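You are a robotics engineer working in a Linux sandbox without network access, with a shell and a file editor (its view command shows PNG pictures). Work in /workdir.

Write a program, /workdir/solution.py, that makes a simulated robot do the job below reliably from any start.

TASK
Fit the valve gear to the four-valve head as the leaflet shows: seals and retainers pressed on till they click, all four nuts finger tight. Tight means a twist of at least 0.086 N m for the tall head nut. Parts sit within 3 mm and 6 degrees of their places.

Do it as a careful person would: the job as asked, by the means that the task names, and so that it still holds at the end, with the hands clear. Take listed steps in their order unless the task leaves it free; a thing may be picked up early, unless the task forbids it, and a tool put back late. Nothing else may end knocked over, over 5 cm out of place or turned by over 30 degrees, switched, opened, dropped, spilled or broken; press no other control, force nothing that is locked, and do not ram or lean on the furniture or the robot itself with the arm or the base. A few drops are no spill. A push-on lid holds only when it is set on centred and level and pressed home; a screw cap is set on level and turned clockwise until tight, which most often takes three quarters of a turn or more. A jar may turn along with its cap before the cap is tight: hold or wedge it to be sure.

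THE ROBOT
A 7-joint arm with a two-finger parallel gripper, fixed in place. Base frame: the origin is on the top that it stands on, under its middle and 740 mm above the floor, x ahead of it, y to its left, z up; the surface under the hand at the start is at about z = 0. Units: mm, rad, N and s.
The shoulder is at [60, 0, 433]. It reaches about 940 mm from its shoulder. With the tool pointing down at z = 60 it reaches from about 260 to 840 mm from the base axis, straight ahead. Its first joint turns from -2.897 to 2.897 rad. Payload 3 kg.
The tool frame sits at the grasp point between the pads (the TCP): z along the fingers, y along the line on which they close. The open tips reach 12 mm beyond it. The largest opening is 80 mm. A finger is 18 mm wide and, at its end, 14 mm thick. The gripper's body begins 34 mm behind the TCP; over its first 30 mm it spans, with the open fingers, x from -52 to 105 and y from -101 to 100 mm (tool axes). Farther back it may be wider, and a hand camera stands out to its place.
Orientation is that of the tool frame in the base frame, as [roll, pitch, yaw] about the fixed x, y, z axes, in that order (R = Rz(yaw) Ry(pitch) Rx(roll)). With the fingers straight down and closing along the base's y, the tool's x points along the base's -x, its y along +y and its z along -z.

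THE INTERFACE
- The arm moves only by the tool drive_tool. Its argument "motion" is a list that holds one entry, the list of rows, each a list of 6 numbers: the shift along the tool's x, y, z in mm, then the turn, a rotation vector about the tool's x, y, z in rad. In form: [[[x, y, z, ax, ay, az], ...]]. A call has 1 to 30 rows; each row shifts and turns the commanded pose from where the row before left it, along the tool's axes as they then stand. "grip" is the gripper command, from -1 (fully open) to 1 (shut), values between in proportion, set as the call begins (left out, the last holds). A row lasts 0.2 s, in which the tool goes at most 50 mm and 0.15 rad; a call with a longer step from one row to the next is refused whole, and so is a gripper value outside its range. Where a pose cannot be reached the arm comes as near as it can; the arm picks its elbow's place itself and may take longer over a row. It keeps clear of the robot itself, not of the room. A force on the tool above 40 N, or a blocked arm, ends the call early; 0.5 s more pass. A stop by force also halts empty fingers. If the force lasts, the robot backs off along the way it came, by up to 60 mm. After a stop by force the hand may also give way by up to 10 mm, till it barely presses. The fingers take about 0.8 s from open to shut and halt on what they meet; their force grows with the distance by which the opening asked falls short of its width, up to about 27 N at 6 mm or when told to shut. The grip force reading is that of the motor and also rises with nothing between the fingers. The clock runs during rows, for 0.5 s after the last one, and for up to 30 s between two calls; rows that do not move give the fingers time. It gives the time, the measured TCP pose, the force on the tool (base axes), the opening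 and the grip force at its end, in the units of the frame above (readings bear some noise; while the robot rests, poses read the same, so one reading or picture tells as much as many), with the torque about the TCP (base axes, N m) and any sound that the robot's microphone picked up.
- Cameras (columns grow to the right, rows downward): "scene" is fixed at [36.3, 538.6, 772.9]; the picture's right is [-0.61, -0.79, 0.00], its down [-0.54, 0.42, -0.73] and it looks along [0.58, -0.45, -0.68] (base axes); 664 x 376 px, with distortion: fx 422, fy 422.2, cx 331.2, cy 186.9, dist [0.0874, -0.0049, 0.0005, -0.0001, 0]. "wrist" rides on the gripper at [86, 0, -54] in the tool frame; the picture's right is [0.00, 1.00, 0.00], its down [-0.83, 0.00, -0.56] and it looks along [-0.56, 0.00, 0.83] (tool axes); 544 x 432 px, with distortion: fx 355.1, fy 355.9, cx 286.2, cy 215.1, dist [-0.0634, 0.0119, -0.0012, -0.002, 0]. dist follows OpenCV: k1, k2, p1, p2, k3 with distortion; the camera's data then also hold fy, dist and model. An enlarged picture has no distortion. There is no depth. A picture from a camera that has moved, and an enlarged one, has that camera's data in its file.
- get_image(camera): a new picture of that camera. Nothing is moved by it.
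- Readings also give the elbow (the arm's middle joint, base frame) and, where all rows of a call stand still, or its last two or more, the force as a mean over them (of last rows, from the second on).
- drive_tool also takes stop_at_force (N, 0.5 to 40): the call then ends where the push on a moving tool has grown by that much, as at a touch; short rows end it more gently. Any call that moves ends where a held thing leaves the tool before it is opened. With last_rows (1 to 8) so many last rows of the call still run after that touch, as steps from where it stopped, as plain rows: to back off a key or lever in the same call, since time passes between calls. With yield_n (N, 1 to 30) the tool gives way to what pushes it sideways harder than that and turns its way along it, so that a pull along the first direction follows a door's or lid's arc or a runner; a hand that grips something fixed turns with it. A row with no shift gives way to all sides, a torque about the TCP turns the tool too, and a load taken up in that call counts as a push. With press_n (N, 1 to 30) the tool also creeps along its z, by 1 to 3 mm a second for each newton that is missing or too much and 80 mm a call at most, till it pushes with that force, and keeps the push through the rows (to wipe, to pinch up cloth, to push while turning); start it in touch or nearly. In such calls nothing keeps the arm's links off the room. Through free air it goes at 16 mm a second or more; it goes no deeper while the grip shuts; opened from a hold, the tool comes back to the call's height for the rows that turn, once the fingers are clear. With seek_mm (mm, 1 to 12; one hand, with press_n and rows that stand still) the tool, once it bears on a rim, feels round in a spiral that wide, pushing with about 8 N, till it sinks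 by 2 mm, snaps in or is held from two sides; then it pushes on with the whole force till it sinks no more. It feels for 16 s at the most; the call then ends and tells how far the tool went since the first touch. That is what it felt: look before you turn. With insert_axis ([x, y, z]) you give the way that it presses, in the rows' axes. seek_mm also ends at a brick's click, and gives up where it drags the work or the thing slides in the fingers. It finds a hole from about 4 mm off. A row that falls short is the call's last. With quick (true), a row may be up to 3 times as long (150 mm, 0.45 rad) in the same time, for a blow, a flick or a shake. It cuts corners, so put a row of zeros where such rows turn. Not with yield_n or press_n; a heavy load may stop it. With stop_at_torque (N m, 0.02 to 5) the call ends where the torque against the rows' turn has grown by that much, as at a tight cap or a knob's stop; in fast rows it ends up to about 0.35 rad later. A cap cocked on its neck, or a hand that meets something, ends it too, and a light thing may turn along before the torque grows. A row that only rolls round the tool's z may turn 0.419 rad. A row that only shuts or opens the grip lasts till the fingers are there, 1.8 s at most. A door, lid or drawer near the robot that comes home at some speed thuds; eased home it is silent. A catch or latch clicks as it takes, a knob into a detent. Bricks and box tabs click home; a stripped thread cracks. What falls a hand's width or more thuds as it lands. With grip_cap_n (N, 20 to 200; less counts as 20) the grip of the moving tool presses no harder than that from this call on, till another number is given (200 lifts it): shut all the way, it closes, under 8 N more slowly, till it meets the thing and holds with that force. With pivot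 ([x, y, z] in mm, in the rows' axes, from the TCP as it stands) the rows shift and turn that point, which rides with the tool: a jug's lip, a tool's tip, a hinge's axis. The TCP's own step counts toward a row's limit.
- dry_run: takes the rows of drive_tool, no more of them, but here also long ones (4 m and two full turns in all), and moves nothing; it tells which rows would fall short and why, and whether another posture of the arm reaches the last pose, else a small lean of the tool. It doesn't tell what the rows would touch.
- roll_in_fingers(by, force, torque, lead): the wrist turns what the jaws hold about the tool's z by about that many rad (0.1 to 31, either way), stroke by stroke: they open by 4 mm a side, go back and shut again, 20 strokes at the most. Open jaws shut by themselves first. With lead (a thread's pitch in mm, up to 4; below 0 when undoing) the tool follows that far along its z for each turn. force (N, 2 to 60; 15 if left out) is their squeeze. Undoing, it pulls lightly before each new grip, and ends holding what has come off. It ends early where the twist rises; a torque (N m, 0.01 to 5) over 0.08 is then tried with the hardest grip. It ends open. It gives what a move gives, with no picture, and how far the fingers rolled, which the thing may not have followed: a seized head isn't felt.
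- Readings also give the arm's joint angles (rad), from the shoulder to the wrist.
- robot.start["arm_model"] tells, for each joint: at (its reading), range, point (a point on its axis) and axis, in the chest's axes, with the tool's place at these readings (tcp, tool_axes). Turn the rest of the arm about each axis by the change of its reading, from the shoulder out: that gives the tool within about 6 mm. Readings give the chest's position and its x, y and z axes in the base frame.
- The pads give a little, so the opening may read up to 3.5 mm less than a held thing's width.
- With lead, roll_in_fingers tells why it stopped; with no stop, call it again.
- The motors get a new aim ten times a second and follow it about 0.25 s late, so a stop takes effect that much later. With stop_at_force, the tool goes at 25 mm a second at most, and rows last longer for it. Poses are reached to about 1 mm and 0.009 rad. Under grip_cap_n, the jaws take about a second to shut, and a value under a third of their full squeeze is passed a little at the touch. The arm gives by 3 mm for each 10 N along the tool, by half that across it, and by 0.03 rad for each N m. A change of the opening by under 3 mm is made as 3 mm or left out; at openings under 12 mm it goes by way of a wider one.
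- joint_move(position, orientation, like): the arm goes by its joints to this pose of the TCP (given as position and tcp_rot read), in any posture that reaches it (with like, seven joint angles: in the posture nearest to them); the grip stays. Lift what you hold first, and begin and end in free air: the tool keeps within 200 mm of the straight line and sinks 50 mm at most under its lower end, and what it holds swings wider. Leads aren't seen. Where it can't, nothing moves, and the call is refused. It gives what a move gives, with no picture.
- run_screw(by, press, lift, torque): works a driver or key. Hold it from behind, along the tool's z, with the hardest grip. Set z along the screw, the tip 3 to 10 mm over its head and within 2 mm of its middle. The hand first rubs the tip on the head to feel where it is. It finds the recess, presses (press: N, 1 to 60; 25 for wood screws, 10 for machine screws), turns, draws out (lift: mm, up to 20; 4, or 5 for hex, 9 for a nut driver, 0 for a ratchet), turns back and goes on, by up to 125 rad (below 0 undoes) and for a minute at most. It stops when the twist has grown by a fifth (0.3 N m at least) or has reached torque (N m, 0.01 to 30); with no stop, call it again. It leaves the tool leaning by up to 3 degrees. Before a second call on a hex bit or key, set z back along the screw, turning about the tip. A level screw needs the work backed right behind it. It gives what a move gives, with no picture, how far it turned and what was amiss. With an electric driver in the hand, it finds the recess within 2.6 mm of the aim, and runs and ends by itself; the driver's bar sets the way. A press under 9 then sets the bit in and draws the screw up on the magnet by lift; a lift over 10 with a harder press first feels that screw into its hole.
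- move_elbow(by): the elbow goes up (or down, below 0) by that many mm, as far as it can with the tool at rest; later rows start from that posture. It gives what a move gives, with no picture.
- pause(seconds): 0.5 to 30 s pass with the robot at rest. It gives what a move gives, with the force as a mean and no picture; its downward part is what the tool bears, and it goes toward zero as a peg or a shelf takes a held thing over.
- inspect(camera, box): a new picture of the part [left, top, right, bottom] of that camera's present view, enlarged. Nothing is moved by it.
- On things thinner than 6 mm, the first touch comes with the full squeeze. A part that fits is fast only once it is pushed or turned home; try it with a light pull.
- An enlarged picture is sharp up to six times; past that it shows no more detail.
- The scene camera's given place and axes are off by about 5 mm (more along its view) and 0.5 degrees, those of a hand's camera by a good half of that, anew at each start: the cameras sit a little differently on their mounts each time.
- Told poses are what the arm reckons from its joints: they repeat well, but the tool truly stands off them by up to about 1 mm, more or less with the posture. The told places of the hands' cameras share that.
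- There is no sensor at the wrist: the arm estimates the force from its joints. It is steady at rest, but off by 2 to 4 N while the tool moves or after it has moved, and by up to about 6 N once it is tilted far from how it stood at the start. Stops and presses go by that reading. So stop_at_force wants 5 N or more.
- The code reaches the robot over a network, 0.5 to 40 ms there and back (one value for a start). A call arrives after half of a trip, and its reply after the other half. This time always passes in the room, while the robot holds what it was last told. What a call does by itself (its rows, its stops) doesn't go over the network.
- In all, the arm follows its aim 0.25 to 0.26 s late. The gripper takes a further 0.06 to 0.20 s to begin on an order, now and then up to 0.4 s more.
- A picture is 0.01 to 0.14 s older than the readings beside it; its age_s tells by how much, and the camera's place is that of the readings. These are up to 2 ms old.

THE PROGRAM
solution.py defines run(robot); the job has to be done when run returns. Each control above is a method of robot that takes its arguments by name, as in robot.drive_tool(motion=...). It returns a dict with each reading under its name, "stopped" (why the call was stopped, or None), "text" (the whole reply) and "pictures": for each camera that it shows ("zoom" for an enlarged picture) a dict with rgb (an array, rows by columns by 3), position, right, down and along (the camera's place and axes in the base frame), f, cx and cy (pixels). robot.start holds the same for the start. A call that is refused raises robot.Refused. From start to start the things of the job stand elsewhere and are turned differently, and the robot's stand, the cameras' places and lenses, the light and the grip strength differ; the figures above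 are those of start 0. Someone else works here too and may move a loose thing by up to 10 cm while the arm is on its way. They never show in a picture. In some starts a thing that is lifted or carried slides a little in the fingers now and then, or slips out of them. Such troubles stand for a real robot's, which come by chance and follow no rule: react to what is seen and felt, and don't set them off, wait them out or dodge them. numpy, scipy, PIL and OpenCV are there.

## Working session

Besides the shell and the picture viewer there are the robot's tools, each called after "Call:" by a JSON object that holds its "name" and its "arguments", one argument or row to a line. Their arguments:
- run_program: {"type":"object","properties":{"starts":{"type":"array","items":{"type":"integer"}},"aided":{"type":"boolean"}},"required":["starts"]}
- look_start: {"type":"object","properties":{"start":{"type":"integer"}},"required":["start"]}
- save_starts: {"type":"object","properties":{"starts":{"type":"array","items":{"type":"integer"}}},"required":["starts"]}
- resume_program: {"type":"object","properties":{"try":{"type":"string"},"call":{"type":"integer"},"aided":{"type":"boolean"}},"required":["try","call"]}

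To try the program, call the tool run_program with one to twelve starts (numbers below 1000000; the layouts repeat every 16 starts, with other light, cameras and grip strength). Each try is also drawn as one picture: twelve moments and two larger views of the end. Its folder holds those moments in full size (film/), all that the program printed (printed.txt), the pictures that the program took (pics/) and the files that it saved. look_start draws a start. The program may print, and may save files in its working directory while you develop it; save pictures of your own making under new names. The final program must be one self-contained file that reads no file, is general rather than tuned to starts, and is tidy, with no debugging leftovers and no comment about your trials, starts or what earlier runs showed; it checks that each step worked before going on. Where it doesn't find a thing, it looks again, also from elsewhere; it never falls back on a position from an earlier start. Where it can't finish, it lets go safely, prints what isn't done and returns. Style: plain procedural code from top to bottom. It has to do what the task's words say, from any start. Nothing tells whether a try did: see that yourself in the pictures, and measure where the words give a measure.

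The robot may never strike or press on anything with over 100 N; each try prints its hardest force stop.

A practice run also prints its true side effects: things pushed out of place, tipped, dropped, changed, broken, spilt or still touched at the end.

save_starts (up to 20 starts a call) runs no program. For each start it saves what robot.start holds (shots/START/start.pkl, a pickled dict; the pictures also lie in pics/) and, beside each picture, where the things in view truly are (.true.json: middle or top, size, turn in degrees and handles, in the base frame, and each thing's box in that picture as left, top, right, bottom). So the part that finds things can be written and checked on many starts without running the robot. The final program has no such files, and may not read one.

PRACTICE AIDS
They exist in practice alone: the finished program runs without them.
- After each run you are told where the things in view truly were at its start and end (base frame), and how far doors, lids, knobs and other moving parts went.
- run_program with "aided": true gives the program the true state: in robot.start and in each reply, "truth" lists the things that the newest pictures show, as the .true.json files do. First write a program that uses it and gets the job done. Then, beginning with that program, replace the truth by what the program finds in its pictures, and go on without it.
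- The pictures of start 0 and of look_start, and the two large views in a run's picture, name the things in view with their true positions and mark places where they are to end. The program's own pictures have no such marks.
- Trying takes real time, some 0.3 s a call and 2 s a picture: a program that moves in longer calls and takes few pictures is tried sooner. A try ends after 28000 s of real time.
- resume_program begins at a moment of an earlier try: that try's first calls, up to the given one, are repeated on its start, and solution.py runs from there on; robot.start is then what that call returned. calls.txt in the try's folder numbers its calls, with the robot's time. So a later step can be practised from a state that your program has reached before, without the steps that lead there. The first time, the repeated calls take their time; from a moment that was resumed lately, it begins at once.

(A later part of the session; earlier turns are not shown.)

```bash
cd /workdir && cat src/70_fit.py
```

```text
# ---------------------------------------------------------------- fitting parts to the head

SEATS = ([(kind, shift(*at, z)) for kind, z in (('seal', 82.2), ('spring', 83.3), ('retainer', 104)) for at in STEMS]
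         + [('camshaft', shift(z=BEARING_TOP))] + [('dowel', shift(*at, 92)) for at in STUDS[:2]]
         + [('carrier', shift(z=BEARING_TOP))] + [('nut', shift(*at, 120)) for at in STUDS])
# The height of a part's origin just before it meets the head, and where the fingers let go of it, over its seat.
ENTRY = dict(seal=(36, 0.5), spring=(46, 0), retainer=(14, 0.7), camshaft=(24, 0), dowel=(39, 11.3), carrier=(34.5, 0), nut=(11, 7.9))
# For a push with the finger tips: their gap and the height of the part's top over its origin.
PUSH = dict(seal=(7, 6), spring=(15, 17), retainer=(8, 6), dowel=(9, 8.2), carrier=(8, 40))
CLICKS = ('seal', 'retainer')
FLAT = np.pi / 3


def locate_head():
    """Bring the head's pose up to date from where the camera is; it has some play on its board."""
    pic = photo(apply(S['head'], (0, 0, 85)), 190)
    pic['screens'] += [solid for kind, seat in S['fitted'] for solid in shapes(kind, S['head'] @ seat)]
    if S['held']:
        pic['screens'] += shapes(S['held']['kind'], pic['tool'] @ S['held']['G'])
    for radius, turns in ((4, (0,)), (30, (-0.08, -0.04, 0, 0.04, 0.08))):
        guesses = [pose((*S['head'][:2, 3], HEAD_LIFT)) @ spin('z', bearing(S['head']) + a) for a in turns]
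        _, share, T = search(MODELS['head'], guesses, [pic], radius, [1.5, 1, 0.6, 0.4, 0.3, 0.3], keep=2,
                             loose=(3, 3, 0.01, 1e-5, 1e-5, 0.01))
        log('  head', round(share, 2), vec(inverse(S['head']) @ T)[[0, 1, 5]]); save('head_%d' % (share * 100), pic, [(MODELS['head'], T)])  #D
        if share > 0.55:
            S['head'] = T
            if apart(T, S['board']) > 4 or askew(T, S['board']) > 0.04:
                S['board'] = shift(z=-HEAD_LIFT) @ T
            return True
    return False


def steady():
    """Look at how the part sits in the fingers. False if it has slid or can't be made out."""
    held = S['held']
    kind, G, M = held['kind'], held['G'], MODELS[held['kind']]
    pic = photo(middle(kind, S['tool'] @ G), 50 if kind in SMALL else 135)
    tool, fits = pic['tool'], []
    for z in (0, -2.5, 2.5, 5):
        T = fit(M, tool @ shift(z=z) @ G, [pic], [1.5] + FINE, (0.7, 0.5, 0.7, 0.02, 0.08, 0.02), tool[:3, :3])
        fits.append((np.divide(*agreement(M, T, [pic])) - 0.05 * (z != 0), inverse(tool) @ T))
    share, seen = max(fits, key=lambda c: c[0])
    save('in_%s_%d' % (kind, share * 100), pic, [(M, tool @ seen)]); log('  inhand', round(share, 2), (seen - G)[:3, 3], np.degrees(rotvec(seen[:3, :3] @ G[:3, :3].T)))  #D
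    if share < SURE[kind] - 0.05:
        return False
    held['G'] = seen
    if apart(seen, G) > (1.5 if kind in SMALL else 3) or angle(seen[:3, 2], G[:3, 2]) > 0.09:
        return False
    if kind in SMALL:
        held['G'] = pose(seen[:3, 3], G[:3, :3])
    return True


def lower(goal, force, beyond=2.5):
    """Go straight down to a tool pose, feeling round for the way in where it sticks. How high the tool ends over it."""
    held = S['held']
    for radius in (1.0, 1.8, 0):
        drive(shift(z=-beyond) @ goal, step=3, stop_at_force=force)
        left = S['tool'][2, 3] - goal[2, 3]
        log('  lower', round(left, 1), 'F', round(S['force'], 1), 'miss', (S['tool'] - goal)[:2, 3])  #D
        if left < 1.7 or not radius or S['held'] is not held:
            return left
        here = shift(z=left - 3) @ goal
        drive(*[shift(x, y) @ here for x, y in circle(radius, n=8)], here)


def push_home(kind, seat):
    """Push on a part's top with the finger tips, till it clicks if it should. False if it isn't felt in its seat."""
    gap, top = PUSH[kind]
    heading = np.arctan2(-S['aim'][0, 1], S['aim'][1, 1])
    goal = facing(apply(S['head'] @ seat, (np.sign(seat[0, 3]) * 2.0 * (kind == 'dowel'), 0, top + 12)), heading)
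    settle(shift(z=6) @ goal, step=10, stop_at_force=10)
    jaws(gap)
    left = lower(goal, 16 if kind == 'dowel' else 9, 7)
    if kind in CLICKS and abs(left) < 3:
        for depth in (7, 10, 13, 16, 19):
            if S['clicked'] or not drive(shift(z=-depth) @ goal, step=3):
                break
            log('  press', depth, round(S['tool'][2, 3] - goal[2, 3], 1), 'F', round(S['force'], 1))  #D
    rise(goal[2, 3] + 50, 10)
    return S['clicked'] if kind in CLICKS else -2.5 < left < 1.7


def seen_in_seat(kind, seat, heights=(0,), turns=(0,)):
    """The pose in which a part shows at its seat, in the seat's frame, or None."""
    M, T = MODELS[kind], S['head'] @ seat
    pic = screened(photo(middle(kind, T) + (0, 0, np.mean(heights)), 45 if kind in SMALL else 140))
    loose = (0.4, 0.4, 2, 0.005, 0.005, 0.2) if kind in SMALL else (1, 1, 3, 0.05, 0.05, 0.02)
    fits = [fit(M, T @ shift(z=z) @ spin('z', a), [pic], FINE, loose, T[:3, :3]) for z in heights for a in turns]
    share, seen = max(((np.divide(*agreement(M, U, [pic])), U) for U in fits), key=lambda c: c[0])
    if kind == 'camshaft':
        _, share, seen = rolled(seen, [pic])
    log('  seen', round(share, 2), vec(inverse(T) @ seen)); save('seen_%s_%d' % (kind, share * 100), pic, [(M, seen)])  #D
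    return inverse(T) @ seen if share > SURE[kind] else None


def nut_height(seat):
    seen = seen_in_seat('nut', seat, np.arange(0, 9, 1.3), np.radians((0, 15, 30, 45)))
    return None if seen is None else seen[2, 3]


def screw_down(seat):
    """Run the nut down its stud a flat at a time, in the sector that the carrier leaves to the fingers, and tighten it."""
    start, lowest = S['aim'], apply(S['head'], (0, 0, 134.5))[2]
    drive(start @ spin('z', FLAT), turn=0.2)
    let_go(19)
    drive(start, turn=0.36)
    strokes, before = 8, 99
    for _ in range(8):
        for _ in range(strokes):
            start = shift(z=-min(0.25, start[2, 3] - lowest)) @ start
            drive(S['aim'], start @ spin('z', FLAT), turn=0.36, gap=0)
            gripped = S['gap'] > 10
            log('    stroke', S['gap'], round(S['force'], 1))  #D
            drive(S['aim'], start, turn=0.36, gap=19)
            if not gripped:
                return False
        height = nut_height(seat)
        if height is None or height < 1.3 or height > before - 0.2:
            break
        strokes, before = int(np.clip((height - 0.8) / 0.33, 1, 10)), height
    for _ in range(30):
        reply = note(S['robot'].roll_in_fingers(by=1.04, force=15, torque=0.15, lead=1.5))
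        brief(reply, '    roll')  #D
        S['aim'] = S['tool']
        if S['gap'] < 10:
            return False
        drive(start, turn=0.36)
        if reply['stopped'] or reply['fingers rolled'] < 1:
            height = nut_height(seat)
            return height is None or height < 1.5
    return False


def insert(seat):
    """Bring the held part into its seat and check that it is there. False if it is still in the hand, or lost."""
    kind, lenient = S['held']['kind'], S['held']['tries'] > 4
    entry, release = ENTRY[kind]
    if not (steady() or lenient) or not travel(shift(z=entry + 20) @ approach(kind, seat, S['held']['G'])[1]):
        return False
    if not locate_head() or not (steady() or lenient):
        return False
    goal, S['clicked'] = approach(kind, seat, S['held']['G'])[1], False
    if askew(goal, S['aim']) > 0.3:
        goal = S['head'] @ seat @ inverse(S['head'] @ seat @ spin('z', np.pi)) @ goal
    settle(shift(z=entry) @ goal)
    if S['held']:
        left = lower(shift(z=release) @ goal, 22 if kind == 'seal' else 10, 0 if kind == 'dowel' else 2.5)
        if S['held'] and left > (2.5 if kind in ('nut', 'camshaft', 'carrier') else 5):
            rise(goal[2, 3] + entry + 15, 5)
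            return False
    if kind == 'nut' and S['held']:
        done = screw_down(seat)
    else:
        if S['held']:
            drive(shift(z=S['tool'][2, 3] - goal[2, 3]) @ goal)
        let_go(GRIPS[kind][1] + (3.5 if kind == 'dowel' else 7))
        done = kind in PUSH and (S['clicked'] and kind in CLICKS or push_home(kind, seat))
    jaws(GRIPS[kind][1] + 7) if kind == 'nut' else None
    rise(goal[2, 3] + entry + 20)
    if kind == 'camshaft':
        seen = seen_in_seat(kind, seat, (0, 4))
        done = seen is not None and np.linalg.norm(seen[:3, 3]) < 1.8 and angle(seen[:3, 1], (0, 1, 0)) < 0.035
    S['lost'] = None if done else (S['head'] @ seat)[:3, 3]
    return done


def seek(kind, near):
    """Find a part that isn't where it was thought to be: first close by, then all over the bench."""
    log('SEEK', kind, near)  #D
    if near is not None and view(np.r_[near[:2], BOARD_TOP], 380):
        scan(np.r_[near[:2], BOARD_TOP], 0.2)
    return any(loose(kind) or survey([kind], thorough) for thorough in range(3)) or bool(loose(kind))


def make_room(thing):
    """Move the nearest other part out of the way."""
    others = sorted((other for other in S['things'] if other is not thing), key=lambda other: apart(other['T'], thing['T']))
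    for other in others[:3]:
        if apart(other['T'], thing['T']) < 110 and examine(other) and take(other, None):
            set_down()
            return


def fit_part(kind, seat):
    """Fetch a part of this kind, stand it the right way up if need be, and fit it."""
    thing = None
    for _ in range(25):
        if S['lost'] is not None or not loose(kind):
            near, S['lost'] = S['lost'], None
            if not seek(kind, near):
                return False
        if thing is None:
            thing = min(loose(kind), key=lambda t: t['tries'] - t['share'] + apart(t['T'], S['head']) / 1000)
        if not examine(thing):
            forget(thing)
            S['lost'], thing = thing['T'][:3, 3], None
        elif not take(thing, seat):
            thing['tries'] += 1
            if thing.get('blocked') and all(other.get('blocked') for other in loose(kind)):
                make_room(thing)
            thing = None
        elif S['held']['direct'] and insert(seat):
            S['fitted'].append((kind, seat))
            return True
        else:
            thing = set_down() if S['held'] else None
    return False


def assemble():
    """Do the job. What isn't done comes back, as a list of words."""
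    if not find_bench():
        return ['the head and its leaflet were not found; nothing is fitted']
    survey(COUNT)
    log('missing', {k: missing(k) for k in COUNT if missing(k)}); dump('survey')  #D
    for i, (kind, seat) in enumerate(SEATS):
        log('=====', kind, seat[:3, 3])  #D
        if not fit_part(kind, seat):
            return [f'{kind} at x {seat[0, 3]:.0f}, y {seat[1, 3]:.0f} of the head' for kind, seat in SEATS[i:]]
        dump('s%02d' % i)  #D
    return []


def run(robot):
    begin(robot)
    try:
        undone = assemble()
    except robot.Refused as refusal:
        undone = [f'{len(SEATS) - len(S["fitted"])} parts, after the robot refused a call: {refusal}']
    if S['held']:
        set_down()
    rise(S['aim'][2, 3] + 60)
    jaws(80)
    print('Not done: ' + '; '.join(undone) if undone else 'The valve gear is fitted.')
```

```bash
cd /workdir && ls runs/028_start0 | grep -v '^d0\|^d1\|^d2' | head -30; wc -l runs/028_start*/log.txt; cut -c1-190 runs/028_start0/log.txt | head -230
```

```text
calls.txt
film
film.png
log.txt
pics
printed.txt
s00.pkl
s01.pkl
s02.pkl
s03.pkl
s04.pkl
s05.pkl
s06.pkl
solution.py
survey.pkl
  356 runs/028_start0/log.txt
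  601 runs/028_start1/log.txt
  186 runs/028_start2/log.txt
  275 runs/028_start3/log.txt
 1418 total
   4.9 bench True [539.2   10.36   0.68   0.01   0.02 179.97] [ 5.17 -2.63 -3.9   0.32  0.08 -0.07]
   4.9 leaflet [-44.24 204.8   -0.73  -0.01   0.    -6.64]
   8.5   big carrier 309 0.77 [274.35 -39.3   12.37   0.09   0.29  -0.03]
   8.5   big camshaft 36 0.62 [402.86  43.81  33.79   2.77   4.34 171.43]
   8.5   spot 1.15 [-0.68  0.09] seal 93 0.84 [435.35 132.66  18.  ] 0
   8.5   spot 1.15 [-0.25 -0.5 ] spring 29 0.61 [ 624.07 -115.21   29.  ] 0
   8.5   spot 1.09 [-0.7   0.08] seal 92 0.83 [875.34 -95.2   18.  ] 0
   8.5   spot 1.05 [0.09 0.6 ] retainer 86 0.85 [794.82  48.49  18.  ] 0
   8.5   spot 0.98 [-0.71  0.09] seal 89 0.83 [ 830.5 -114.2   18. ] 0
   8.5   spot 0.97 [-0.57  0.07] seal 95 0.86 [ 566.13 -107.13   18.  ] 0
   8.5   spot 0.94 [-0.11 -0.26] nut 50 0.72 [201.21  80.9   18.5 ] 90
   8.5   spot 0.93 [-0.13 -0.27] nut 49 0.74 [344.37 -70.15  18.5 ] 90
   8.5   spot 0.87 [0.07 0.51] retainer 85 0.84 [781.72 -73.23  18.  ] 0
   8.5   spot 0.85 [0.06 0.44] retainer 89 0.86 [ 735.8  -109.22   18.  ] 0
   8.5   spot 0.84 [-0.1  -0.23] nut 63 0.82 [336.27 154.81  18.5 ] 90
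   8.5   spot 0.8 [-0.32 -0.52] spring 42 0.64 [554.29 153.43  29.  ] 0
   8.5   spot 0.79 [-0.3  -0.52] spring 39 0.6 [701.02 180.26  17.  ] 0
   8.5   spot 0.59 [-0.16 -0.23] dowel 8 0.47 [576.54 141.44  18.  ] 90
   8.5   spot 0.55 [-0.06 -0.03] dowel 35 0.65 [240.11  52.69  20.  ] 0
   8.5   spot 0.51 [-0.19 -0.18] dowel -6 0.35 [ 505.89 -114.51   19.55] 25
   8.5   spot 0.44 [-0.05 -0.04] dowel 45 0.74 [470.31 123.66  20.  ] 0
   8.5   spot 0.41 [-0.17 -0.29] nut 51 0.76 [515.37 149.63  18.5 ] 90
   8.5   spot 0.25 [0.05 0.05] retainer -25 0.25 [403.82 -71.83  21.99] 71
  46.6   spot 0.67 [0.   0.35] retainer 97 0.91 [ 506.85 -114.49   18.  ] 0
  53.9   spot 0.99 [-0.24 -0.49] spring 63 0.78 [874.64  -5.65  29.  ] 0
  53.9 missing {}
  53.9 cpu 42
  53.9 ===== seal [33.  15.  82.2]
  59.8   examine seal 104 0.92 [ 566.86 -108.23   18.  ] [ 0.73 -1.1  -0.  ] 0
  59.8   plan 4.48 width 13.0 tool z [-0.04  0.07 -1.  ] G [-0. -0.  9.] set -5
  69.7   hover 0.85 [-0.45  0.69  0.01] 0
  73.9   miss [-0.01  0.15 -0.33  0.06  0.13  0.33]
  75.3   gap 8.8 of 13.0
  76.6   place [-165.     25.     17.33   -0.01   -0.01 -119.97]
  88.2   examine seal 97 0.89 [703.93 -16.03  18.  ] [ 0.06 -0.65  0.09] 0
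  88.2   plan 0.0 width 13 tool z [-0. -0. -1.] G [-0.  -0.   8.5] direct
  94.9   hover 0.87 [0.3  0.96 0.  ] 0
 103.6   miss [ 0.18  0.02  0.1  -0.02 -0.29 -0.21]
 104.7   gap 8.8 of 13
 106.0   inhand 0.5 [ 0.08 -0.41  0.15] [-0.21  0.69  0.  ]
 106.0   place [-150.    -65.     17.35   -0.01   -0.02 -139.97]
 117.2   examine seal 95 0.87 [689.17  75.61  18.  ] [-0.22  0.58 -0.  ] 0
 117.2   plan 0.0 width 13 tool z [ 0.  0. -1.] G [-0.   0.   8.5] direct
 121.0   hover 0.86 [ 0.11 -0.09 -0.01] 0
 127.3   miss [-0.08  0.02  0.59 -0.21  0.    0.01]
 128.4   gap 8.5 of 13
 129.9   inhand 0.47 [ 0.02 -0.08  0.13] [-0.04  0.77 -0.  ]
 129.9   place [-120.   -110.     17.36   -0.01   -0.02 -144.97]
 140.4   examine seal 94 0.87 [658.97 120.56  18.  ] [-0.29  0.23  0.11] 0
 140.4   plan 0.0 width 13 tool z [-0.  0. -1.] G [-0.   0.   8.5] direct
 144.0   hover 0.87 [-0.2  -0.15 -0.03] 0
 148.0   miss [ 0.37 -0.17  0.17 -0.09  0.    0.01]
 149.7   gap 8.7 of 13
 151.0   inhand 0.53 [-0.1  -0.49 -0.13] [-0.24  0.04 -0.  ]
 160.2   head 0.82 [-0.54  0.53  0.08]
 160.2   inhand 0.59 [-0.02 -0.08 -0.02] [0.06 0.4  0.  ]
 164.5   lower 0.6 F 8.8 miss [-0.03  0.4 ]
 173.1     ! p [506.8  -4.9 102.3] F [-1.   1.6  2.2] gap 6.6 STOP stopped in row 4: the force on the tool changed by as much as was asked; the commanded pose now lies on the ro 
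 174.4   lower 1.5 F 2.9 miss [0.04 0.3 ]
 174.4     ! p [506.5  -4.8 101. ] F [-7.4  2.4 23.3] gap 6.5  {'heard': 'snap'}
 175.5   press 7 0.2 F 24.6
 177.2 cpu 62
 177.2 ===== seal [ 33.  -15.   82.2]
 184.1   examine seal 103 0.91 [436.1  132.74  18.  ] [ 0.75  0.07 -0.  ] 0
 184.1   plan 0.3 width 13 tool z [ 0.  0. -1.] G [-0.  -0.   8.5] direct
 189.1   hover 0.88 [-0.6  -0.53  0.  ] 0
 194.1   miss [ 0.09  0.36 -0.2   0.03 -0.23 -0.06]
 195.0   gap 8.4 of 13
 196.3   inhand 0.55 [ 0.04 -0.39  0.04] [-0.19  0.26 -0.  ]
 199.8   head 0.77 [ 0.1  -0.73 -0.07]
 199.8   inhand 0.51 [ 0.02 -0.15  0.01] [-0.03  0.27  0.01]
 204.1   lower -1.5 F 4.4 miss [ 0.79 -0.28]
 207.8     ! p [507.1  25.5 102.5] F [-1.7 -0.3  1.5] gap 7.0 STOP stopped in row 4: the force on the tool changed by as much as was asked; the commanded pose now lies on the ro 
 209.1   lower 1.7 F 2.3 miss [ 0.46 -0.08]
 209.1     ! p [507.1  26.  101.1] F [-7.   1.9 20.9] gap 7.0  {'heard': 'snap'}
 210.2   press 7 0.3 F 22.1
 212.0 cpu 66
 212.0 ===== seal [-33.   15.   82.2]
 216.2   examine seal 101 0.9 [ 831.14 -115.05   18.  ] [ 0.64 -0.86 -0.  ] 0
 216.2   plan 4.48 width 13.0 tool z [ 0.25 -0.07 -0.97] G [0. 0. 9.] set -14
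 226.1   hover 0.86 [0.5  0.47 0.01] 0
 234.5   miss [-0.06 -0.13 -0.09  0.12 -0.01  0.1 ]
 236.4   gap 8.7 of 13.0
 237.7   place [-134.54   85.23   17.35   -0.      0.    -29.98]
 254.3   examine seal 99 0.9 [673.71 -73.74  18.  ] [-0.37  1.05  0.09] 0
 254.3   plan 0.0 width 13 tool z [-0.  0. -1.] G [-0.   0.   8.5] direct
 258.9   hover 0.89 [ 0.12 -0.3   0.01] 0
 265.2   miss [ 0.18  0.28 -0.39  0.21  0.   -0.06]
 266.3   gap 8.5 of 13
 267.6   inhand 0.52 [ 0.12 -0.24  0.22] [-0.13  0.15 -0.  ]
 271.9   head 0.76 [-0.15  0.13 -0.04]
 271.9   inhand 0.48 [ 0.09 -0.22  0.14] [-0.08 -0.03 -0.  ]
 271.9   place [-149.38  -65.     17.35   -0.     -0.    -99.94]
 275.9     ! p [688.8  75.2  26.9] F [-0.8 -0.7  0. ] gap 8.5 STOP stopped in row 4: the force on the tool changed by as much as was asked; the commanded pose now lies on the ro 
 282.8   examine seal 96 0.88 [688.73  76.07  18.  ] [-0.27  0.93  0.21] 0
 282.8   plan 0.0 width 13 tool z [-0.  0. -1.] G [-0.   0.   8.5] direct
 286.6   hover 0.87 [-0.18 -0.43 -0.01] 0
 290.4   miss [ 0.36  0.02 -0.31  0.09 -0.06 -0.26]
 292.1   gap 8.5 of 13
 293.4   inhand 0.51 [-0.11 -0.42 -0.15] [-0.25  0.6  -0.  ]
 296.9   head 0.73 [-0.2  -0.12  0.04]
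 296.9   inhand 0.5 [ 0.   -0.12 -0.01] [-0.02  0.3   0.  ]
 303.5   lower 0.5 F 9.0 miss [ 0.56 -0.48]
 307.1     ! p [573.5  -4.9 102.5] F [-0.2  0.3 -1.1] gap 6.6 STOP stopped in row 5: the force on the tool changed by as much as was asked; the commanded pose now lies on the ro 
 308.6   lower 1.6 F 1.2 miss [ 0.52 -0.44]
 308.6     ! p [573.1  -5.1 101.2] F [-8.7  0.4 20. ] gap 6.5  {'heard': 'snap'}
 309.7   press 7 0.3 F 21.8
 311.6 cpu 81
 311.6 ===== seal [-33.  -15.   82.2]
 315.4   examine seal 100 0.9 [876.05 -95.79  18.  ] [ 0.71 -0.58 -0.  ] 0
 315.4   plan 4.96 width 13.0 tool z [ 0.42  0.   -0.91] G [2. 0. 9.] set -25
 323.7   hover 0.85 [0.66 0.04 0.01] 0
 327.7   miss [-0.19 -0.35 -0.23  0.2  -0.1  -0.27]
 328.6   gap 8.5 of 13.0
 329.9   place [-194.24  -94.76   17.35   -0.     -0.   -134.98]
 335.5     ! p [732.8 105.   27.1] F [-0.7 -0.1  1.1] gap 8.5 STOP stopped in row 4: the force on the tool changed by as much as was asked; the commanded pose now lies on the ro 
 343.8   examine seal 96 0.88 [734.53 105.76  18.  ] [-0.11  0.23  0.19] 0
 343.8   plan 0.0 width 13 tool z [-0.  0. -1.] G [-0.  -0.   8.5] direct
 346.9   hover 0.86 [ 0.1  -0.12 -0.01] 0
 353.1   miss [-0.25  0.08 -0.41  0.21  0.    0.02]
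 354.2   gap 8.5 of 13
 355.5   inhand 0.48 [-0.25 -0.33 -0.35] [-0.19  0.5  -0.  ]
 355.5   place [-164.21   -4.77   17.35    0.      0.    175.02]
 366.6   examine seal 97 0.89 [703.81  16.54  18.  ] [-0.48  1.03  0.71] 0
 366.6   plan 0.0 width 13 tool z [-0.  0. -1.] G [-0.  -0.   8.5] direct
 370.2   hover 0.87 [ 0.28 -0.29 -0.  ] 0
 374.1   miss [ 0.24  0.05 -0.1  -0.09  0.   -0.14]
 375.0   gap 8.5 of 13
 376.4   inhand 0.51 [ 0.3  -0.34  0.44] [-0.16  0.38  0.  ]
 379.8   head 0.79 [ 0.21 -0.03 -0.01]
 379.8   inhand 0.5 [ 0.03 -0.21  0.03] [-0.06  0.25 -0.  ]
 379.8   place [-134.42   85.24   17.35   -0.      0.    -79.97]
 392.4   examine seal 98 0.89 [673.42 -74.55  18.  ] [-0.83  0.02  0.34] 0
 392.4   plan 0.0 width 13 tool z [-0.  0. -1.] G [-0.   0.   8.5] direct
 398.5   hover 0.88 [0.8  0.39 0.  ] 0
 402.5   miss [ 0.25 -0.19  0.1   0.09  0.23 -0.08]
 403.9   gap 8.8 of 13
 405.2   inhand 0.53 [ 0.08 -0.41  0.1 ] [-0.21  0.37 -0.01]
 409.4   head 0.8 [0.   0.18 0.  ]
 409.4   inhand 0.51 [ 0.01 -0.14  0.01] [-0.02  0.49  0.  ]
 411.6     ! p [573.   25.6 119.3] F [-0.3  1.   0. ] gap 11.4 STOP stopped in row 7: the force on the tool changed by as much as was asked; the commanded pose now lies on the ro 
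 413.7   lower 27.4 F 1.0 miss [0.76 0.41]
 416.0     ! p [573.1  25.1 114.6] F [0.  0.5 1. ] gap 11.7 STOP stopped in row 5: the force on the tool changed by as much as was asked; the commanded pose now lies on the ro 
 417.6   lower 22.7 F 1.1 miss [ 0.86 -0.09]
 422.0   lower -1.6 F 3.3 miss [ 0.66 -0.79]
 425.8     ! p [572.8  25.  102.3] F [0.6 1.3 0.6] gap 7.0 STOP stopped in row 4: the force on the tool changed by as much as was asked; the commanded pose now lies on the ro 
 427.0   lower 1.5 F 1.6 miss [ 0.02 -0.4 ]
 428.2   press 7 1.0 F 21.0
 428.2     ! p [573.   25.2 101. ] F [-10.9   1.9  25.9] gap 7.3  {'heard': 'snap'}
 428.9   press 10 0.2 F 28.2
 430.6 cpu 100
 430.6 ===== spring [33.  15.  83.3]
 433.4   examine spring 64 0.81 [554.25 153.61  29.  ] [-0.04  0.18 -0.  ] 0
 433.4   plan 0.0 width 23 tool z [-0.  0. -1.] G [ 0. -0. 15.] direct
 437.9   hover 0.63 [ 0.19 -0.96  0.  ] 0
 442.8   miss [ 0.35 -0.12  0.1   0.09  0.   -0.29]
 443.9   gap 22.3 of 23
 445.2   inhand 0.58 [-0.08  0.22  0.65] [-0.06  2.79  0.01]
 449.1   head 0.75 [ 0.12 -0.12  0.01]
 449.1   inhand 0.59 [-0.09  0.07  0.18] [ 0.53 -2.09  0.02]
 450.3     ! p [507.4  -5.5  99. ] F [0.  0.1 1.1] gap 22.1 STOP stopped in row 17: the force on the tool changed by as much as was asked; the commanded pose now lies on the r 
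 454.4   lower -0.7 F 1.1 miss [ 0.46 -0.51]
 461.1     ! p [507.   -4.8 113.1] F [ 0.5 -1.   1.5] gap 15.1 STOP stopped in row 5: the force on the tool changed by as much as was asked; the commanded pose now lies on the ro 
 462.5   lower 0.2 F 1.9 miss [ 0.34 -0.34]
 464.8 cpu 104
 464.8 ===== spring [ 33.  -15.   83.3]
 468.2   examine spring 64 0.81 [ 624.55 -115.68   29.  ] [ 0.48 -0.48 -0.  ] 0
 468.2   plan 0.0 width 23 tool z [ 0.  0. -1.] G [ 0.  0. 15.] direct
 471.9   hover 0.62 [ 0.01 -0.36 -0.  ] 0
 475.4   miss [-0.09 -0.12  0.5   0.02 -0.    0.05]
 476.6   gap 22.1 of 23
 477.9   inhand 0.58 [-0.11  0.14  0.45] [-0.07  0.37 -0.03]
 481.8   head 0.8 [-0.09  0.07 -0.01]
 481.8   inhand 0.63 [0.28 0.05 0.  ] [ 0.54 -1.89  0.04]
 485.2     ! p [507.2  25.4  98.7] F [-0.8 -0.7  0.9] gap 22.1 STOP stopped in row 17: the force on the tool changed by as much as was asked; the commanded pose now lies on the r 
 489.3   lower -0.2 F 1.4 miss [ 0.26 -0.34]
 495.0     ! p [507.3  25.4 113.3] F [-1.2 -0.6  0.2] gap 15.0 STOP stopped in row 5: the force on the tool changed by as much as was asked; the commanded pose now lies on the ro 
 496.5   lower 0.4 F 1.4 miss [ 0.55 -0.08]
 498.8 cpu 107
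 498.8 ===== spring [-33.   15.   83.3]
 503.2   examine spring 57 0.76 [874.38  -5.46  29.  ] [-0.26  0.2  -0.  ] 0
 503.2   plan 4.4 width 23.0 tool z [ 0.42  0.   -0.91] G [0. 0. 5.] set -25
 513.8   hover 0.59 [ 1.21  0.89 -0.  ] 0
 522.1   miss [ 0.18 -0.32 -0.05 -0.21  0.02 -0.24]
 523.0   gap 22.8 of 23.0
 524.3   place [-119.48 -109.87   26.95   -0.      0.     15.02]
 542.1   examine spring 59 0.77 [660.07 120.64  29.  ] [ 0.61  0.35 -0.3 ] 0
 542.1   plan 0.0 width 23 tool z [-0. -0. -1.] G [ 0. -0. 15.] direct
 547.8   hover 0.67 [ 0.23  0.04 -0.01] 0
 552.6   miss [-0.02  0.16  0.39 -0.09  0.17 -0.05]
 553.5   gap 22.3 of 23
 554.8   inhand 0.63 [0.26 0.08 0.41] [0.04 0.03 0.  ]
 555.9     ! p [604.1  27.1 151. ] F [ 2.  -1.1  0.3] gap 0.0 STOP stopped in row 8: the held thing left the tool; the commanded pose is now the measured one 
 555.9 SLIP since 4.2 at [-64.28 -16.61 135.33]
 557.7 SEEK spring [604.03  27.06 135.98]
 557.7     ! p [548.  -58.3 279.9] F [-0.3 -0.9  0.3] gap 80.0  {'heard': 'thud, thud'}
 568.6   examine spring 59 0.77 [701.9 179.8  17. ] [ 0.89 -0.47 -0.  ] 0
 568.6   plan 0.0 width 23 tool z [ 0. -0. -1.] G [ 0. -0. 15.] direct
 575.7   hover 0.61 [-0.21 -0.27  0.  ] 0
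 580.4   miss [ 0.08 -0.32 -0.3  -0.15 -0.    0.01]
 581.5   gap 22.3 of 23
 582.9   inhand 0.61 [-0.71  0.37 -0.59] [-0.32 -3.13 -0.02]
 587.1   head 0.71 [ 0.01 -0.18 -0.02]
 587.1   inhand 0.61 [-0.15 -0.13 -0.01] [0.22 0.4  0.03]
 589.5     ! p [572.8  -5.2  99. ] F [1.3 0.3 0.3] gap 22.3 STOP stopped in row 17: the force on the tool changed by as much as was asked; the commanded pose now lies on the r 
 593.5   lower 0.3 F 1.4 miss [-0.16  0.12]
 597.9     ! p [573.4  -4.5 113.2] F [ 0.1 -0.5  0.5] gap 15.3 STOP stopped in row 5: the force on the tool changed by as much as was asked; the commanded pose now lies on the ro 
 599.4   lower 0.2 F 0.7 miss [ 0.67 -0.13]
 601.6 cpu 121
 601.6 ===== spring [-33.  -15.   83.3]
 601.6 SEEK spring None
 708.6     swing False [-0.06  0.22 -0.85  2.62  0.04  1.17 -0.21] [-0.93  0.14 -0.02  2.62 -0.12  1.18 -0.07]
 734.5   spot 0.71 [-0.22 -0.31] spring 6 0.46 [594.43 149.17  25.09] 61
 738.5   examine spring 32 0.6 [586.86 148.93  23.5 ] [-7.57 -0.23 -1.59] 90
 738.5   plan 4.81 width 23.0 tool z [-0.   -0.77 -0.64] G [0. 0. 5.] set -32
 742.4   hover 0.58 [-3.81 -1.1  -3.94] 96
 742.4   plan 6.25 width 23.0 tool z [-0.75 -0.14 -0.64] G [-4.  0.  9.] set -32
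 748.2   hover 0.54 [ 2.77 -0.55  0.4 ] 90
 748.2   plan 5.24 width 23.0 tool z [-0.77  0.   -0.64] G [-2.  0.  9.] set -32
 751.6   hover 0.44 [ 1.64 -3.97  3.53] 90
 756.6   examine spring 3 0.43 [585.06 146.96  23.5 ] [-2.39  3.64  0.  ] 90
 756.6   plan 5.2 width 23.0 tool z [-0.77  0.   -0.64] G [-0.  0.  9.] set -32
 760.1   hover 0.39 [ 2.31 -3.57 -0.  ] 90
 760.1   plan 4.82 width 23.0 tool z [-0.   -0.77 -0.64] G [ 0. -0.  5.] set -32
 767.0   hover 0.53 [-5.76  0.95 -0.  ] 90
 767.0   plan 5.44 width 23.0 tool z [-0.77 -0.17 -0.62] G [-4.  0.  9.] set -32
 773.3   hover 0.57 [-1.08  3.3   0.  ] 90
 778.1   examine spring -1 0.39 [589.74 142.93  23.5 ] [ 9.22 -4.71 -0.  ] 90
 778.1 SEEK spring [580.53 147.64  23.5 ]
 890.8     swing False [-0.19  0.19 -0.73  2.62  0.    1.16 -0.18] [-0.93  0.14 -0.02  2.62 -0.12  1.18 -0.07]
```

```bash
cd /workdir && cut -c1-170 runs/028_start2/log.txt | head -120
```

```text
   5.5 bench True [ 540.37  210.36    0.25    0.07    0.07 -179.95] [ 0.95  2.85  0.34 -0.11  0.03 -0.15]
   5.5 leaflet [-96.42 213.2   -0.16   0.04  -0.04   1.6 ]
   9.2   big camshaft 49 0.64 [357.85 144.62  27.56  -1.36 -14.17  -1.01]
   9.2   spot 1.64 [-0.24 -0.45] spring 67 0.78 [678.32 240.64  29.  ] 0
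   9.2   spot 1.52 [-0.27 -0.5 ] spring 56 0.71 [730.59 159.9   29.  ] 0
   9.2   spot 1.25 [-0.75  0.09] seal 42 0.66 [484.66 374.24   6.5 ] 90
   9.2   spot 1.07 [-0.65  0.06] seal 94 0.85 [608.5  345.51  18.  ] 0
   9.2   spot 0.99 [0.05 0.42] retainer 57 0.74 [725.05  72.77  10.  ] 64
   9.2   spot 0.97 [-0.16 -0.3 ] nut 69 0.88 [359.14 269.13  18.5 ] 90
   9.2   spot 0.96 [0.05 0.45] retainer 86 0.85 [777.34  61.69   6.  ] 0
   9.2   spot 0.75 [-0.28 -0.46] spring 48 0.8 [817.78 371.91  11.5 ] 90
   9.2   spot 0.74 [0.06 0.36] retainer 88 0.86 [726.72 116.84  18.  ] 0
   9.2   spot 0.62 [-0.16 -0.28] nut 86 0.93 [308.71 375.98   6.5 ] 90
   9.2   spot 0.6 [-0.16 -0.22] nut 7 0.45 [490.78 342.32  18.5 ] 90
   9.2   spot 0.49 [-0.07 -0.05] dowel 19 0.56 [415.74 344.83  19.54] 23
   9.2   spot 0.47 [-0.19 -0.28] nut 62 0.84 [530.54 354.28  18.5 ] 90
   9.2   spot 0.23 [ 0.02 -0.01] dowel 6 0.63 [516.19 280.37  28.15] 90
  36.7   big carrier 48 0.81 [187.47 331.12   7.1   -7.64  -1.92  25.73]
  36.7   spot 0.79 [-0.19 -0.33] nut 53 0.8 [266.72 100.91  18.5 ] 90
  36.7   spot 0.69 [-0.08 -0.1 ] dowel 40 0.74 [259.4  218.66  20.  ] 0
  36.7   spot 0.33 [0.07 0.06] retainer -21 0.28 [400.14 218.18  21.98] 74
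  36.7   spot 0.3 [0.05 0.06] retainer -37 0.17 [377.94 218.5   23.  ] 90
  36.7   spot 0.29 [0.07 0.05] retainer 12 0.85 [498.61 147.95  33.15] 90
  53.5   spot 1.1 [-0.73  0.08] seal 97 0.87 [710.38 377.73   6.  ] 0
  53.5   spot 1.08 [-0.23 -0.44] spring 61 0.76 [873.82 117.39  29.  ] 0
  53.5   spot 1.06 [-0.75  0.08] seal 91 0.86 [668.06 368.77   6.  ] 0
  53.5 missing {}
  53.5 cpu 42
  53.5 ===== seal [33.  15.  82.2]
  62.4   examine seal 104 0.92 [608.04 345.57  18.  ] [-0.46  0.07 -0.  ] 0
  62.4   plan 0.0 width 13 tool z [ 0. -0. -1.] G [-0.  -0.   8.5] direct
  75.5   hover 0.87 [ 0.07 -0.52 -0.01] 0
  82.0   miss [-0.14 -0.37 -0.21  0.09  0.   -0.06]
  83.0   gap 9.0 of 13
  84.3   inhand 0.51 [-0.12 -0.41 -0.06] [-0.17  0.27 -0.  ]
  89.8   head 0.79 [0.18 0.06 0.06]
  89.8   inhand 0.51 [-0.03 -0.2   0.02] [-0.05 -0.21 -0.  ]
  93.4     ! p [506.7 195.7 120.6] F [2.6 0.8 1.9] gap 11.8 STOP stopped in row 5: the force on the tool changed by as much as was asked; the commanded pose now lies on t
  95.0   lower 28.6 F 3.3 miss [0.09 0.48]
  99.9   lower -2.2 F 2.0 miss [0.19 0.28]
 104.9     ! p [507.6 195.8 102.4] F [1.  1.3 2. ] gap 7.0 STOP stopped in row 4: the force on the tool changed by as much as was asked; the commanded pose now lies on th
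 106.2   lower 1.5 F 2.6 miss [0.38 0.57]
 106.2     ! p [507.3 195.9 101.4] F [-3.3  0.4 18.6] gap 7.2  {'heard': 'snap'}
 107.3   press 7 0.5 F 18.9
 109.1 cpu 47
 109.1 ===== seal [ 33.  -15.   82.2]
 112.7   examine seal 103 0.91 [668.08 369.32   6.  ] [ 0.03  0.55 -0.  ] 0
 112.7   plan 3.1 width 13 tool z [-0.  0. -1.] G [-0.  -0.   8.5] direct
 117.3   hover 0.43 [-0.45 -6.56 12.78] 57
 120.9   examine seal 103 0.92 [709.82 378.41   6.  ] [-0.56  0.68 -0.  ] 0
 120.9   plan 0.12 width 13 tool z [-0.  0. -1.] G [-0.  -0.   8.5] direct
 124.9   hover 0.91 [ 0.21 -0.05  0.  ] 0
 129.2   miss [0.16 0.03 0.5  0.02 0.12 0.09]
 130.3   gap 8.6 of 13
 131.7   inhand 0.45 [ 0.07 -0.19  0.17] [-0.1   0.17 -0.  ]
 131.7   place [-135.11   70.09   17.35   -0.     -0.    134.89]
 144.3   examine seal 102 0.91 [675.96 140.95  18.  ] [ 0.19  0.41 -0.  ] 0
 144.3   plan 0.0 width 13 tool z [ 0.  0. -1.] G [-0.   0.   8.5] direct
 153.9   hover 0.89 [-0.37 -0.41  0.01] 0
 163.4   miss [-0.03 -0.37  0.51 -0.09 -0.11  0.05]
 164.4   gap 9.0 of 13
 165.7   inhand 0.49 [-0.08 -0.19  0.06] [-0.05  0.06  0.  ]
 165.7   place [ 239.71  -95.33   17.35    0.     -0.   -115.11]
 173.2     ! p [300.5 305.2  26.3] F [2.2 1.1 1.1] gap 9.0 STOP stopped in row 4: the force on the tool changed by as much as was asked; the commanded pose now lies on th
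 182.9   examine seal 106 0.93 [300.26 304.75  18.  ] [-0.27 -0.5  -0.31] 0
 182.9   plan 0.01 width 13 tool z [ 0.  0. -1.] G [-0.   0.   8.5] direct
 188.7   hover 0.9 [ 0.1  -0.1   0.05] 0
 194.8   miss [ 0.29 -0.26  0.05  0.09 -0.12  0.13]
 195.7   gap 8.4 of 13
 197.0   inhand 0.51 [-0.06 -0.3   0.01] [-0.14 -0.87 -0.01]
 205.4   head 0.8 [-0.04 -0.11 -0.08]
 205.4   inhand 0.49 [-0.   -0.21  0.02] [-0.07 -1.01  0.  ]
 205.4   place [ 179.89 -109.9    17.35    0.     -0.      4.97]
 217.3   examine seal 106 0.92 [359.63 319.9   18.  ] [-0.36  0.11 -0.04] 0
 217.3   plan 0.0 width 13 tool z [ 0.  0. -1.] G [-0.  -0.   8.5] direct
 227.8   hover 0.88 [ 0.29 -0.18 -0.01] 0
 232.9   miss [ 0.13 -0.13  0.09 -0.32  0.12  0.22]
 234.3   gap 8.2 of 13
 235.7   inhand 0.48 [-0.24 -0.32 -0.25] [-0.14  0.24 -0.  ]
 235.7   place [ 239.89  -94.88   17.35    0.      0.   -155.03]
 242.3     ! p [300.1 305.7  26.2] F [ 1.6 -1.2  0. ] gap 8.2 STOP stopped in row 4: the force on the tool changed by as much as was asked; the commanded pose now lies on
 252.4   examine seal 105 0.92 [300.   305.39  18.  ] [-0.03 -0.18  0.21] 0
 252.4   plan 0.01 width 13 tool z [ 0.  0. -1.] G [-0.   0.   8.5] direct
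 257.9   hover 0.9 [0.12 0.02 0.04] 0
 263.1   miss [ 0.05  0.08 -0.26 -0.09 -0.17 -0.09]
 264.0   gap 8.6 of 13
 265.3   inhand 0.51 [-0.18 -0.3  -0.18] [-0.13  0.45 -0.  ]
 274.2   head 0.8 [ 0.14  0.05 -0.01]
 274.2   inhand 0.49 [ 0.02 -0.29  0.01] [-0.1  0.3 -0. ]
 274.2   place [ 134.74  -49.94   17.35    0.     -0.   -115.02]
 288.0   examine seal 102 0.9 [405.3  261.33  18.  ] [-0.25  1.04  0.39] 0
 288.0   plan 0.0 width 13 tool z [-0.  0. -1.] G [-0.   0.   8.5] direct
 294.9   hover 0.9 [ 0.02 -0.36  0.02] 0
 298.8   miss [ 0.04  0.01 -0.38  0.26  0.11 -0.23]
 299.9   gap 8.2 of 13
 301.3   inhand 0.49 [ 0.   -0.31  0.03] [-0.14 -0.15 -0.  ]
 310.1   head 0.79 [ 0.05 -0.16 -0.02]
 310.1   inhand 0.46 [ 0.   -0.3   0.05] [-0.16  0.02 -0.  ]
 314.6   lower 0.7 F 8.6 miss [-0.04 -0.16]
 321.7     ! p [507.3 225.1 102.6] F [0.1 1.  2. ] gap 6.6 STOP stopped in row 4: the force on the tool changed by as much as was asked; the commanded pose now lies on th
 322.9   lower 1.8 F 2.2 miss [ 0.26 -0.41]
 325.3     ! p [507.6 225.6 102.7] F [ 1.1  0.7 -1.4] gap 6.6 STOP stopped in row 2: the force on the tool changed by as much as was asked; the commanded pose now lies on
 326.3   lower 1.9 F 1.9 miss [0.56 0.09]
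 328.7     ! p [507.5 225.5 102.4] F [-1.3  0.2  3.3] gap 6.6 STOP stopped in row 2: the force on the tool changed by as much as was asked; the commanded pose now lies on
 329.8   lower 1.6 F 3.6 miss [ 0.46 -0.01]
 330.9   press 7 1.1 F 25.7
 330.9     ! p [507.4 225.3 101.1] F [-9.4 -4.7 30.2] gap 6.8  {'heard': 'snap'}
 331.6   press 10 0.3 F 32.0
 333.4 cpu 79
 333.4 ===== seal [-33.   15.   82.2]
 336.3   examine seal 71 0.86 [483.71 374.44   6.5 ] [-0.95  0.19 -0.  ] 90
 336.3   plan inf width 13 tool z [ 0.8 -0.6  0. ] G [-0.   0.   8.5] direct
 341.2   examine seal 102 0.91 [668.43 369.64   6.  ] [ 0.34  0.33 -0.  ] 0
 341.2   plan 3.1 width 13 tool z [ 0. -0. -1.] G [-0.  -0.   8.5] direct
 348.4   hover 0.42 [-0.23 -6.28 12.22] 57
 352.9   examine seal 70 0.85 [483.8  374.63   6.5 ] [0.09 0.19 0.  ] 90
 352.9   plan inf width 13 tool z [ 0.8 -0.6  0. ] G [-0.   0.   8.5] direct
 359.0   examine seal 103 0.91 [668.19 369.74   6.  ] [-0.23  0.1   0.  ] 0
 359.0   plan 3.1 width 13 tool z [ 0. -0. -1.] G [-0.  -0.   8.5] direct
 366.1   hover 0.43 [-0.26 -6.39 11.91] 56
```

View /workdir/runs/028_start0/film.png

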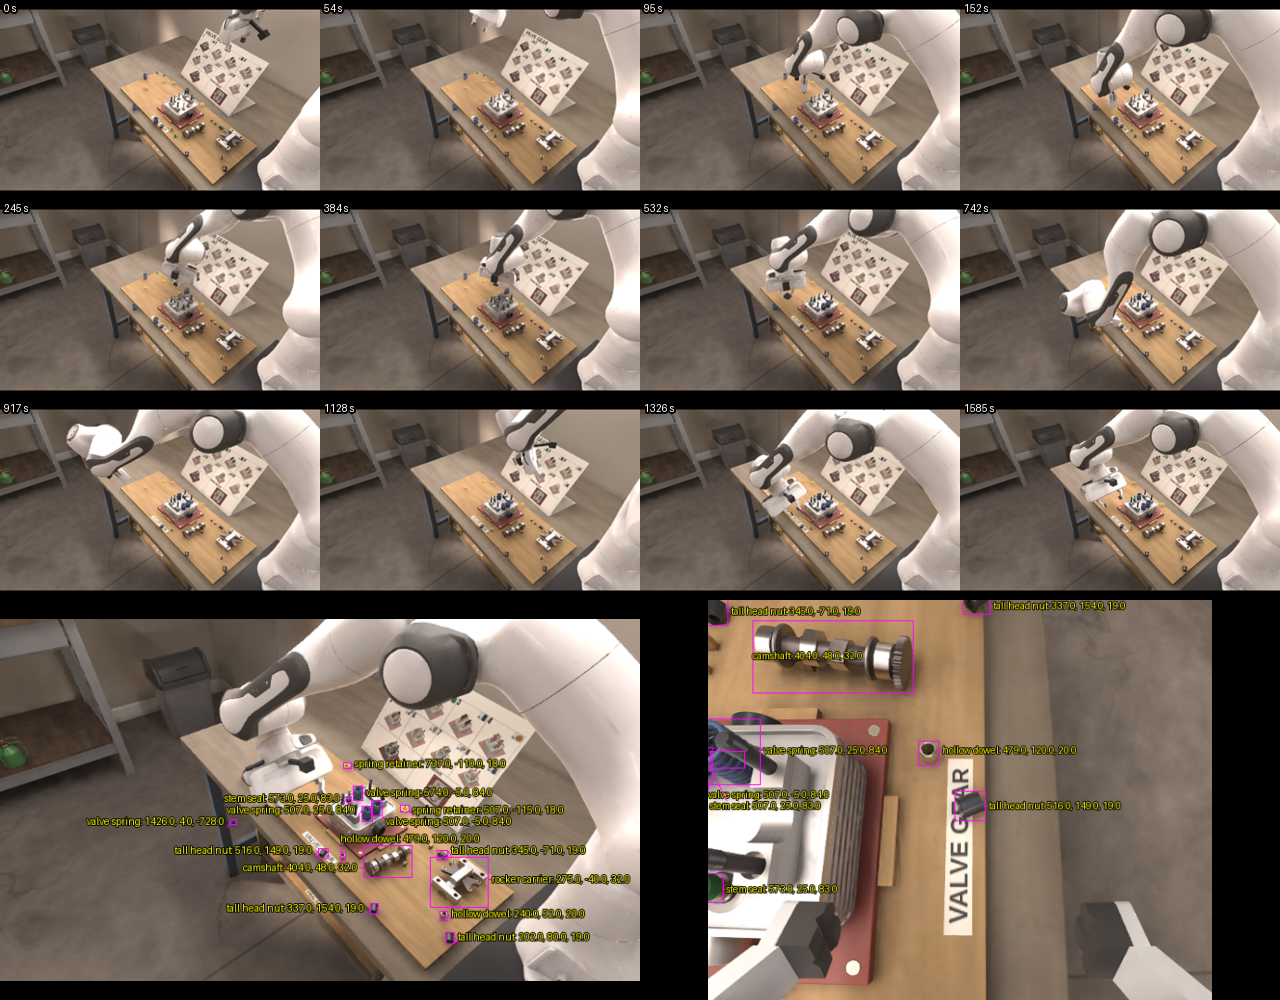

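```bash
cd /workdir && grep -c "  gap " runs/028_start*/log.txt; grep SLIP runs/0*/log.txt runs/0*/printed.txt | cut -c1-150; grep -h "inhand" runs/028_start*/log.txt | awk '{gsub(/[\[\]]/," "); if (($4^2+$5^2+$6^2)>1.5) print}'; cat runs/028_start0/printed.txt | cut -c1-300
```

```text
runs/028_start0/log.txt:28
runs/028_start1/log.txt:34
runs/028_start2/log.txt:9
runs/028_start3/log.txt:22
runs/028_start0/log.txt: 555.9 SLIP since 4.2 at [-64.28 -16.61 135.33]
 438.5   inhand 0.58   0.15 -0.03  2.26    0.98 -1.41  0.05 
Not done: spring at x -33, y -15 of the head; retainer at x 33, y 15 of the head; retainer at x 33, y -15 of the head; retainer at x -33, y 15 of the head; retainer at x -33, y -15 of the head; camshaft at x 0, y 0 of the head; dowel at x 23, y 44 of the head; dowel at x -23, y -44 of the head; carr
```

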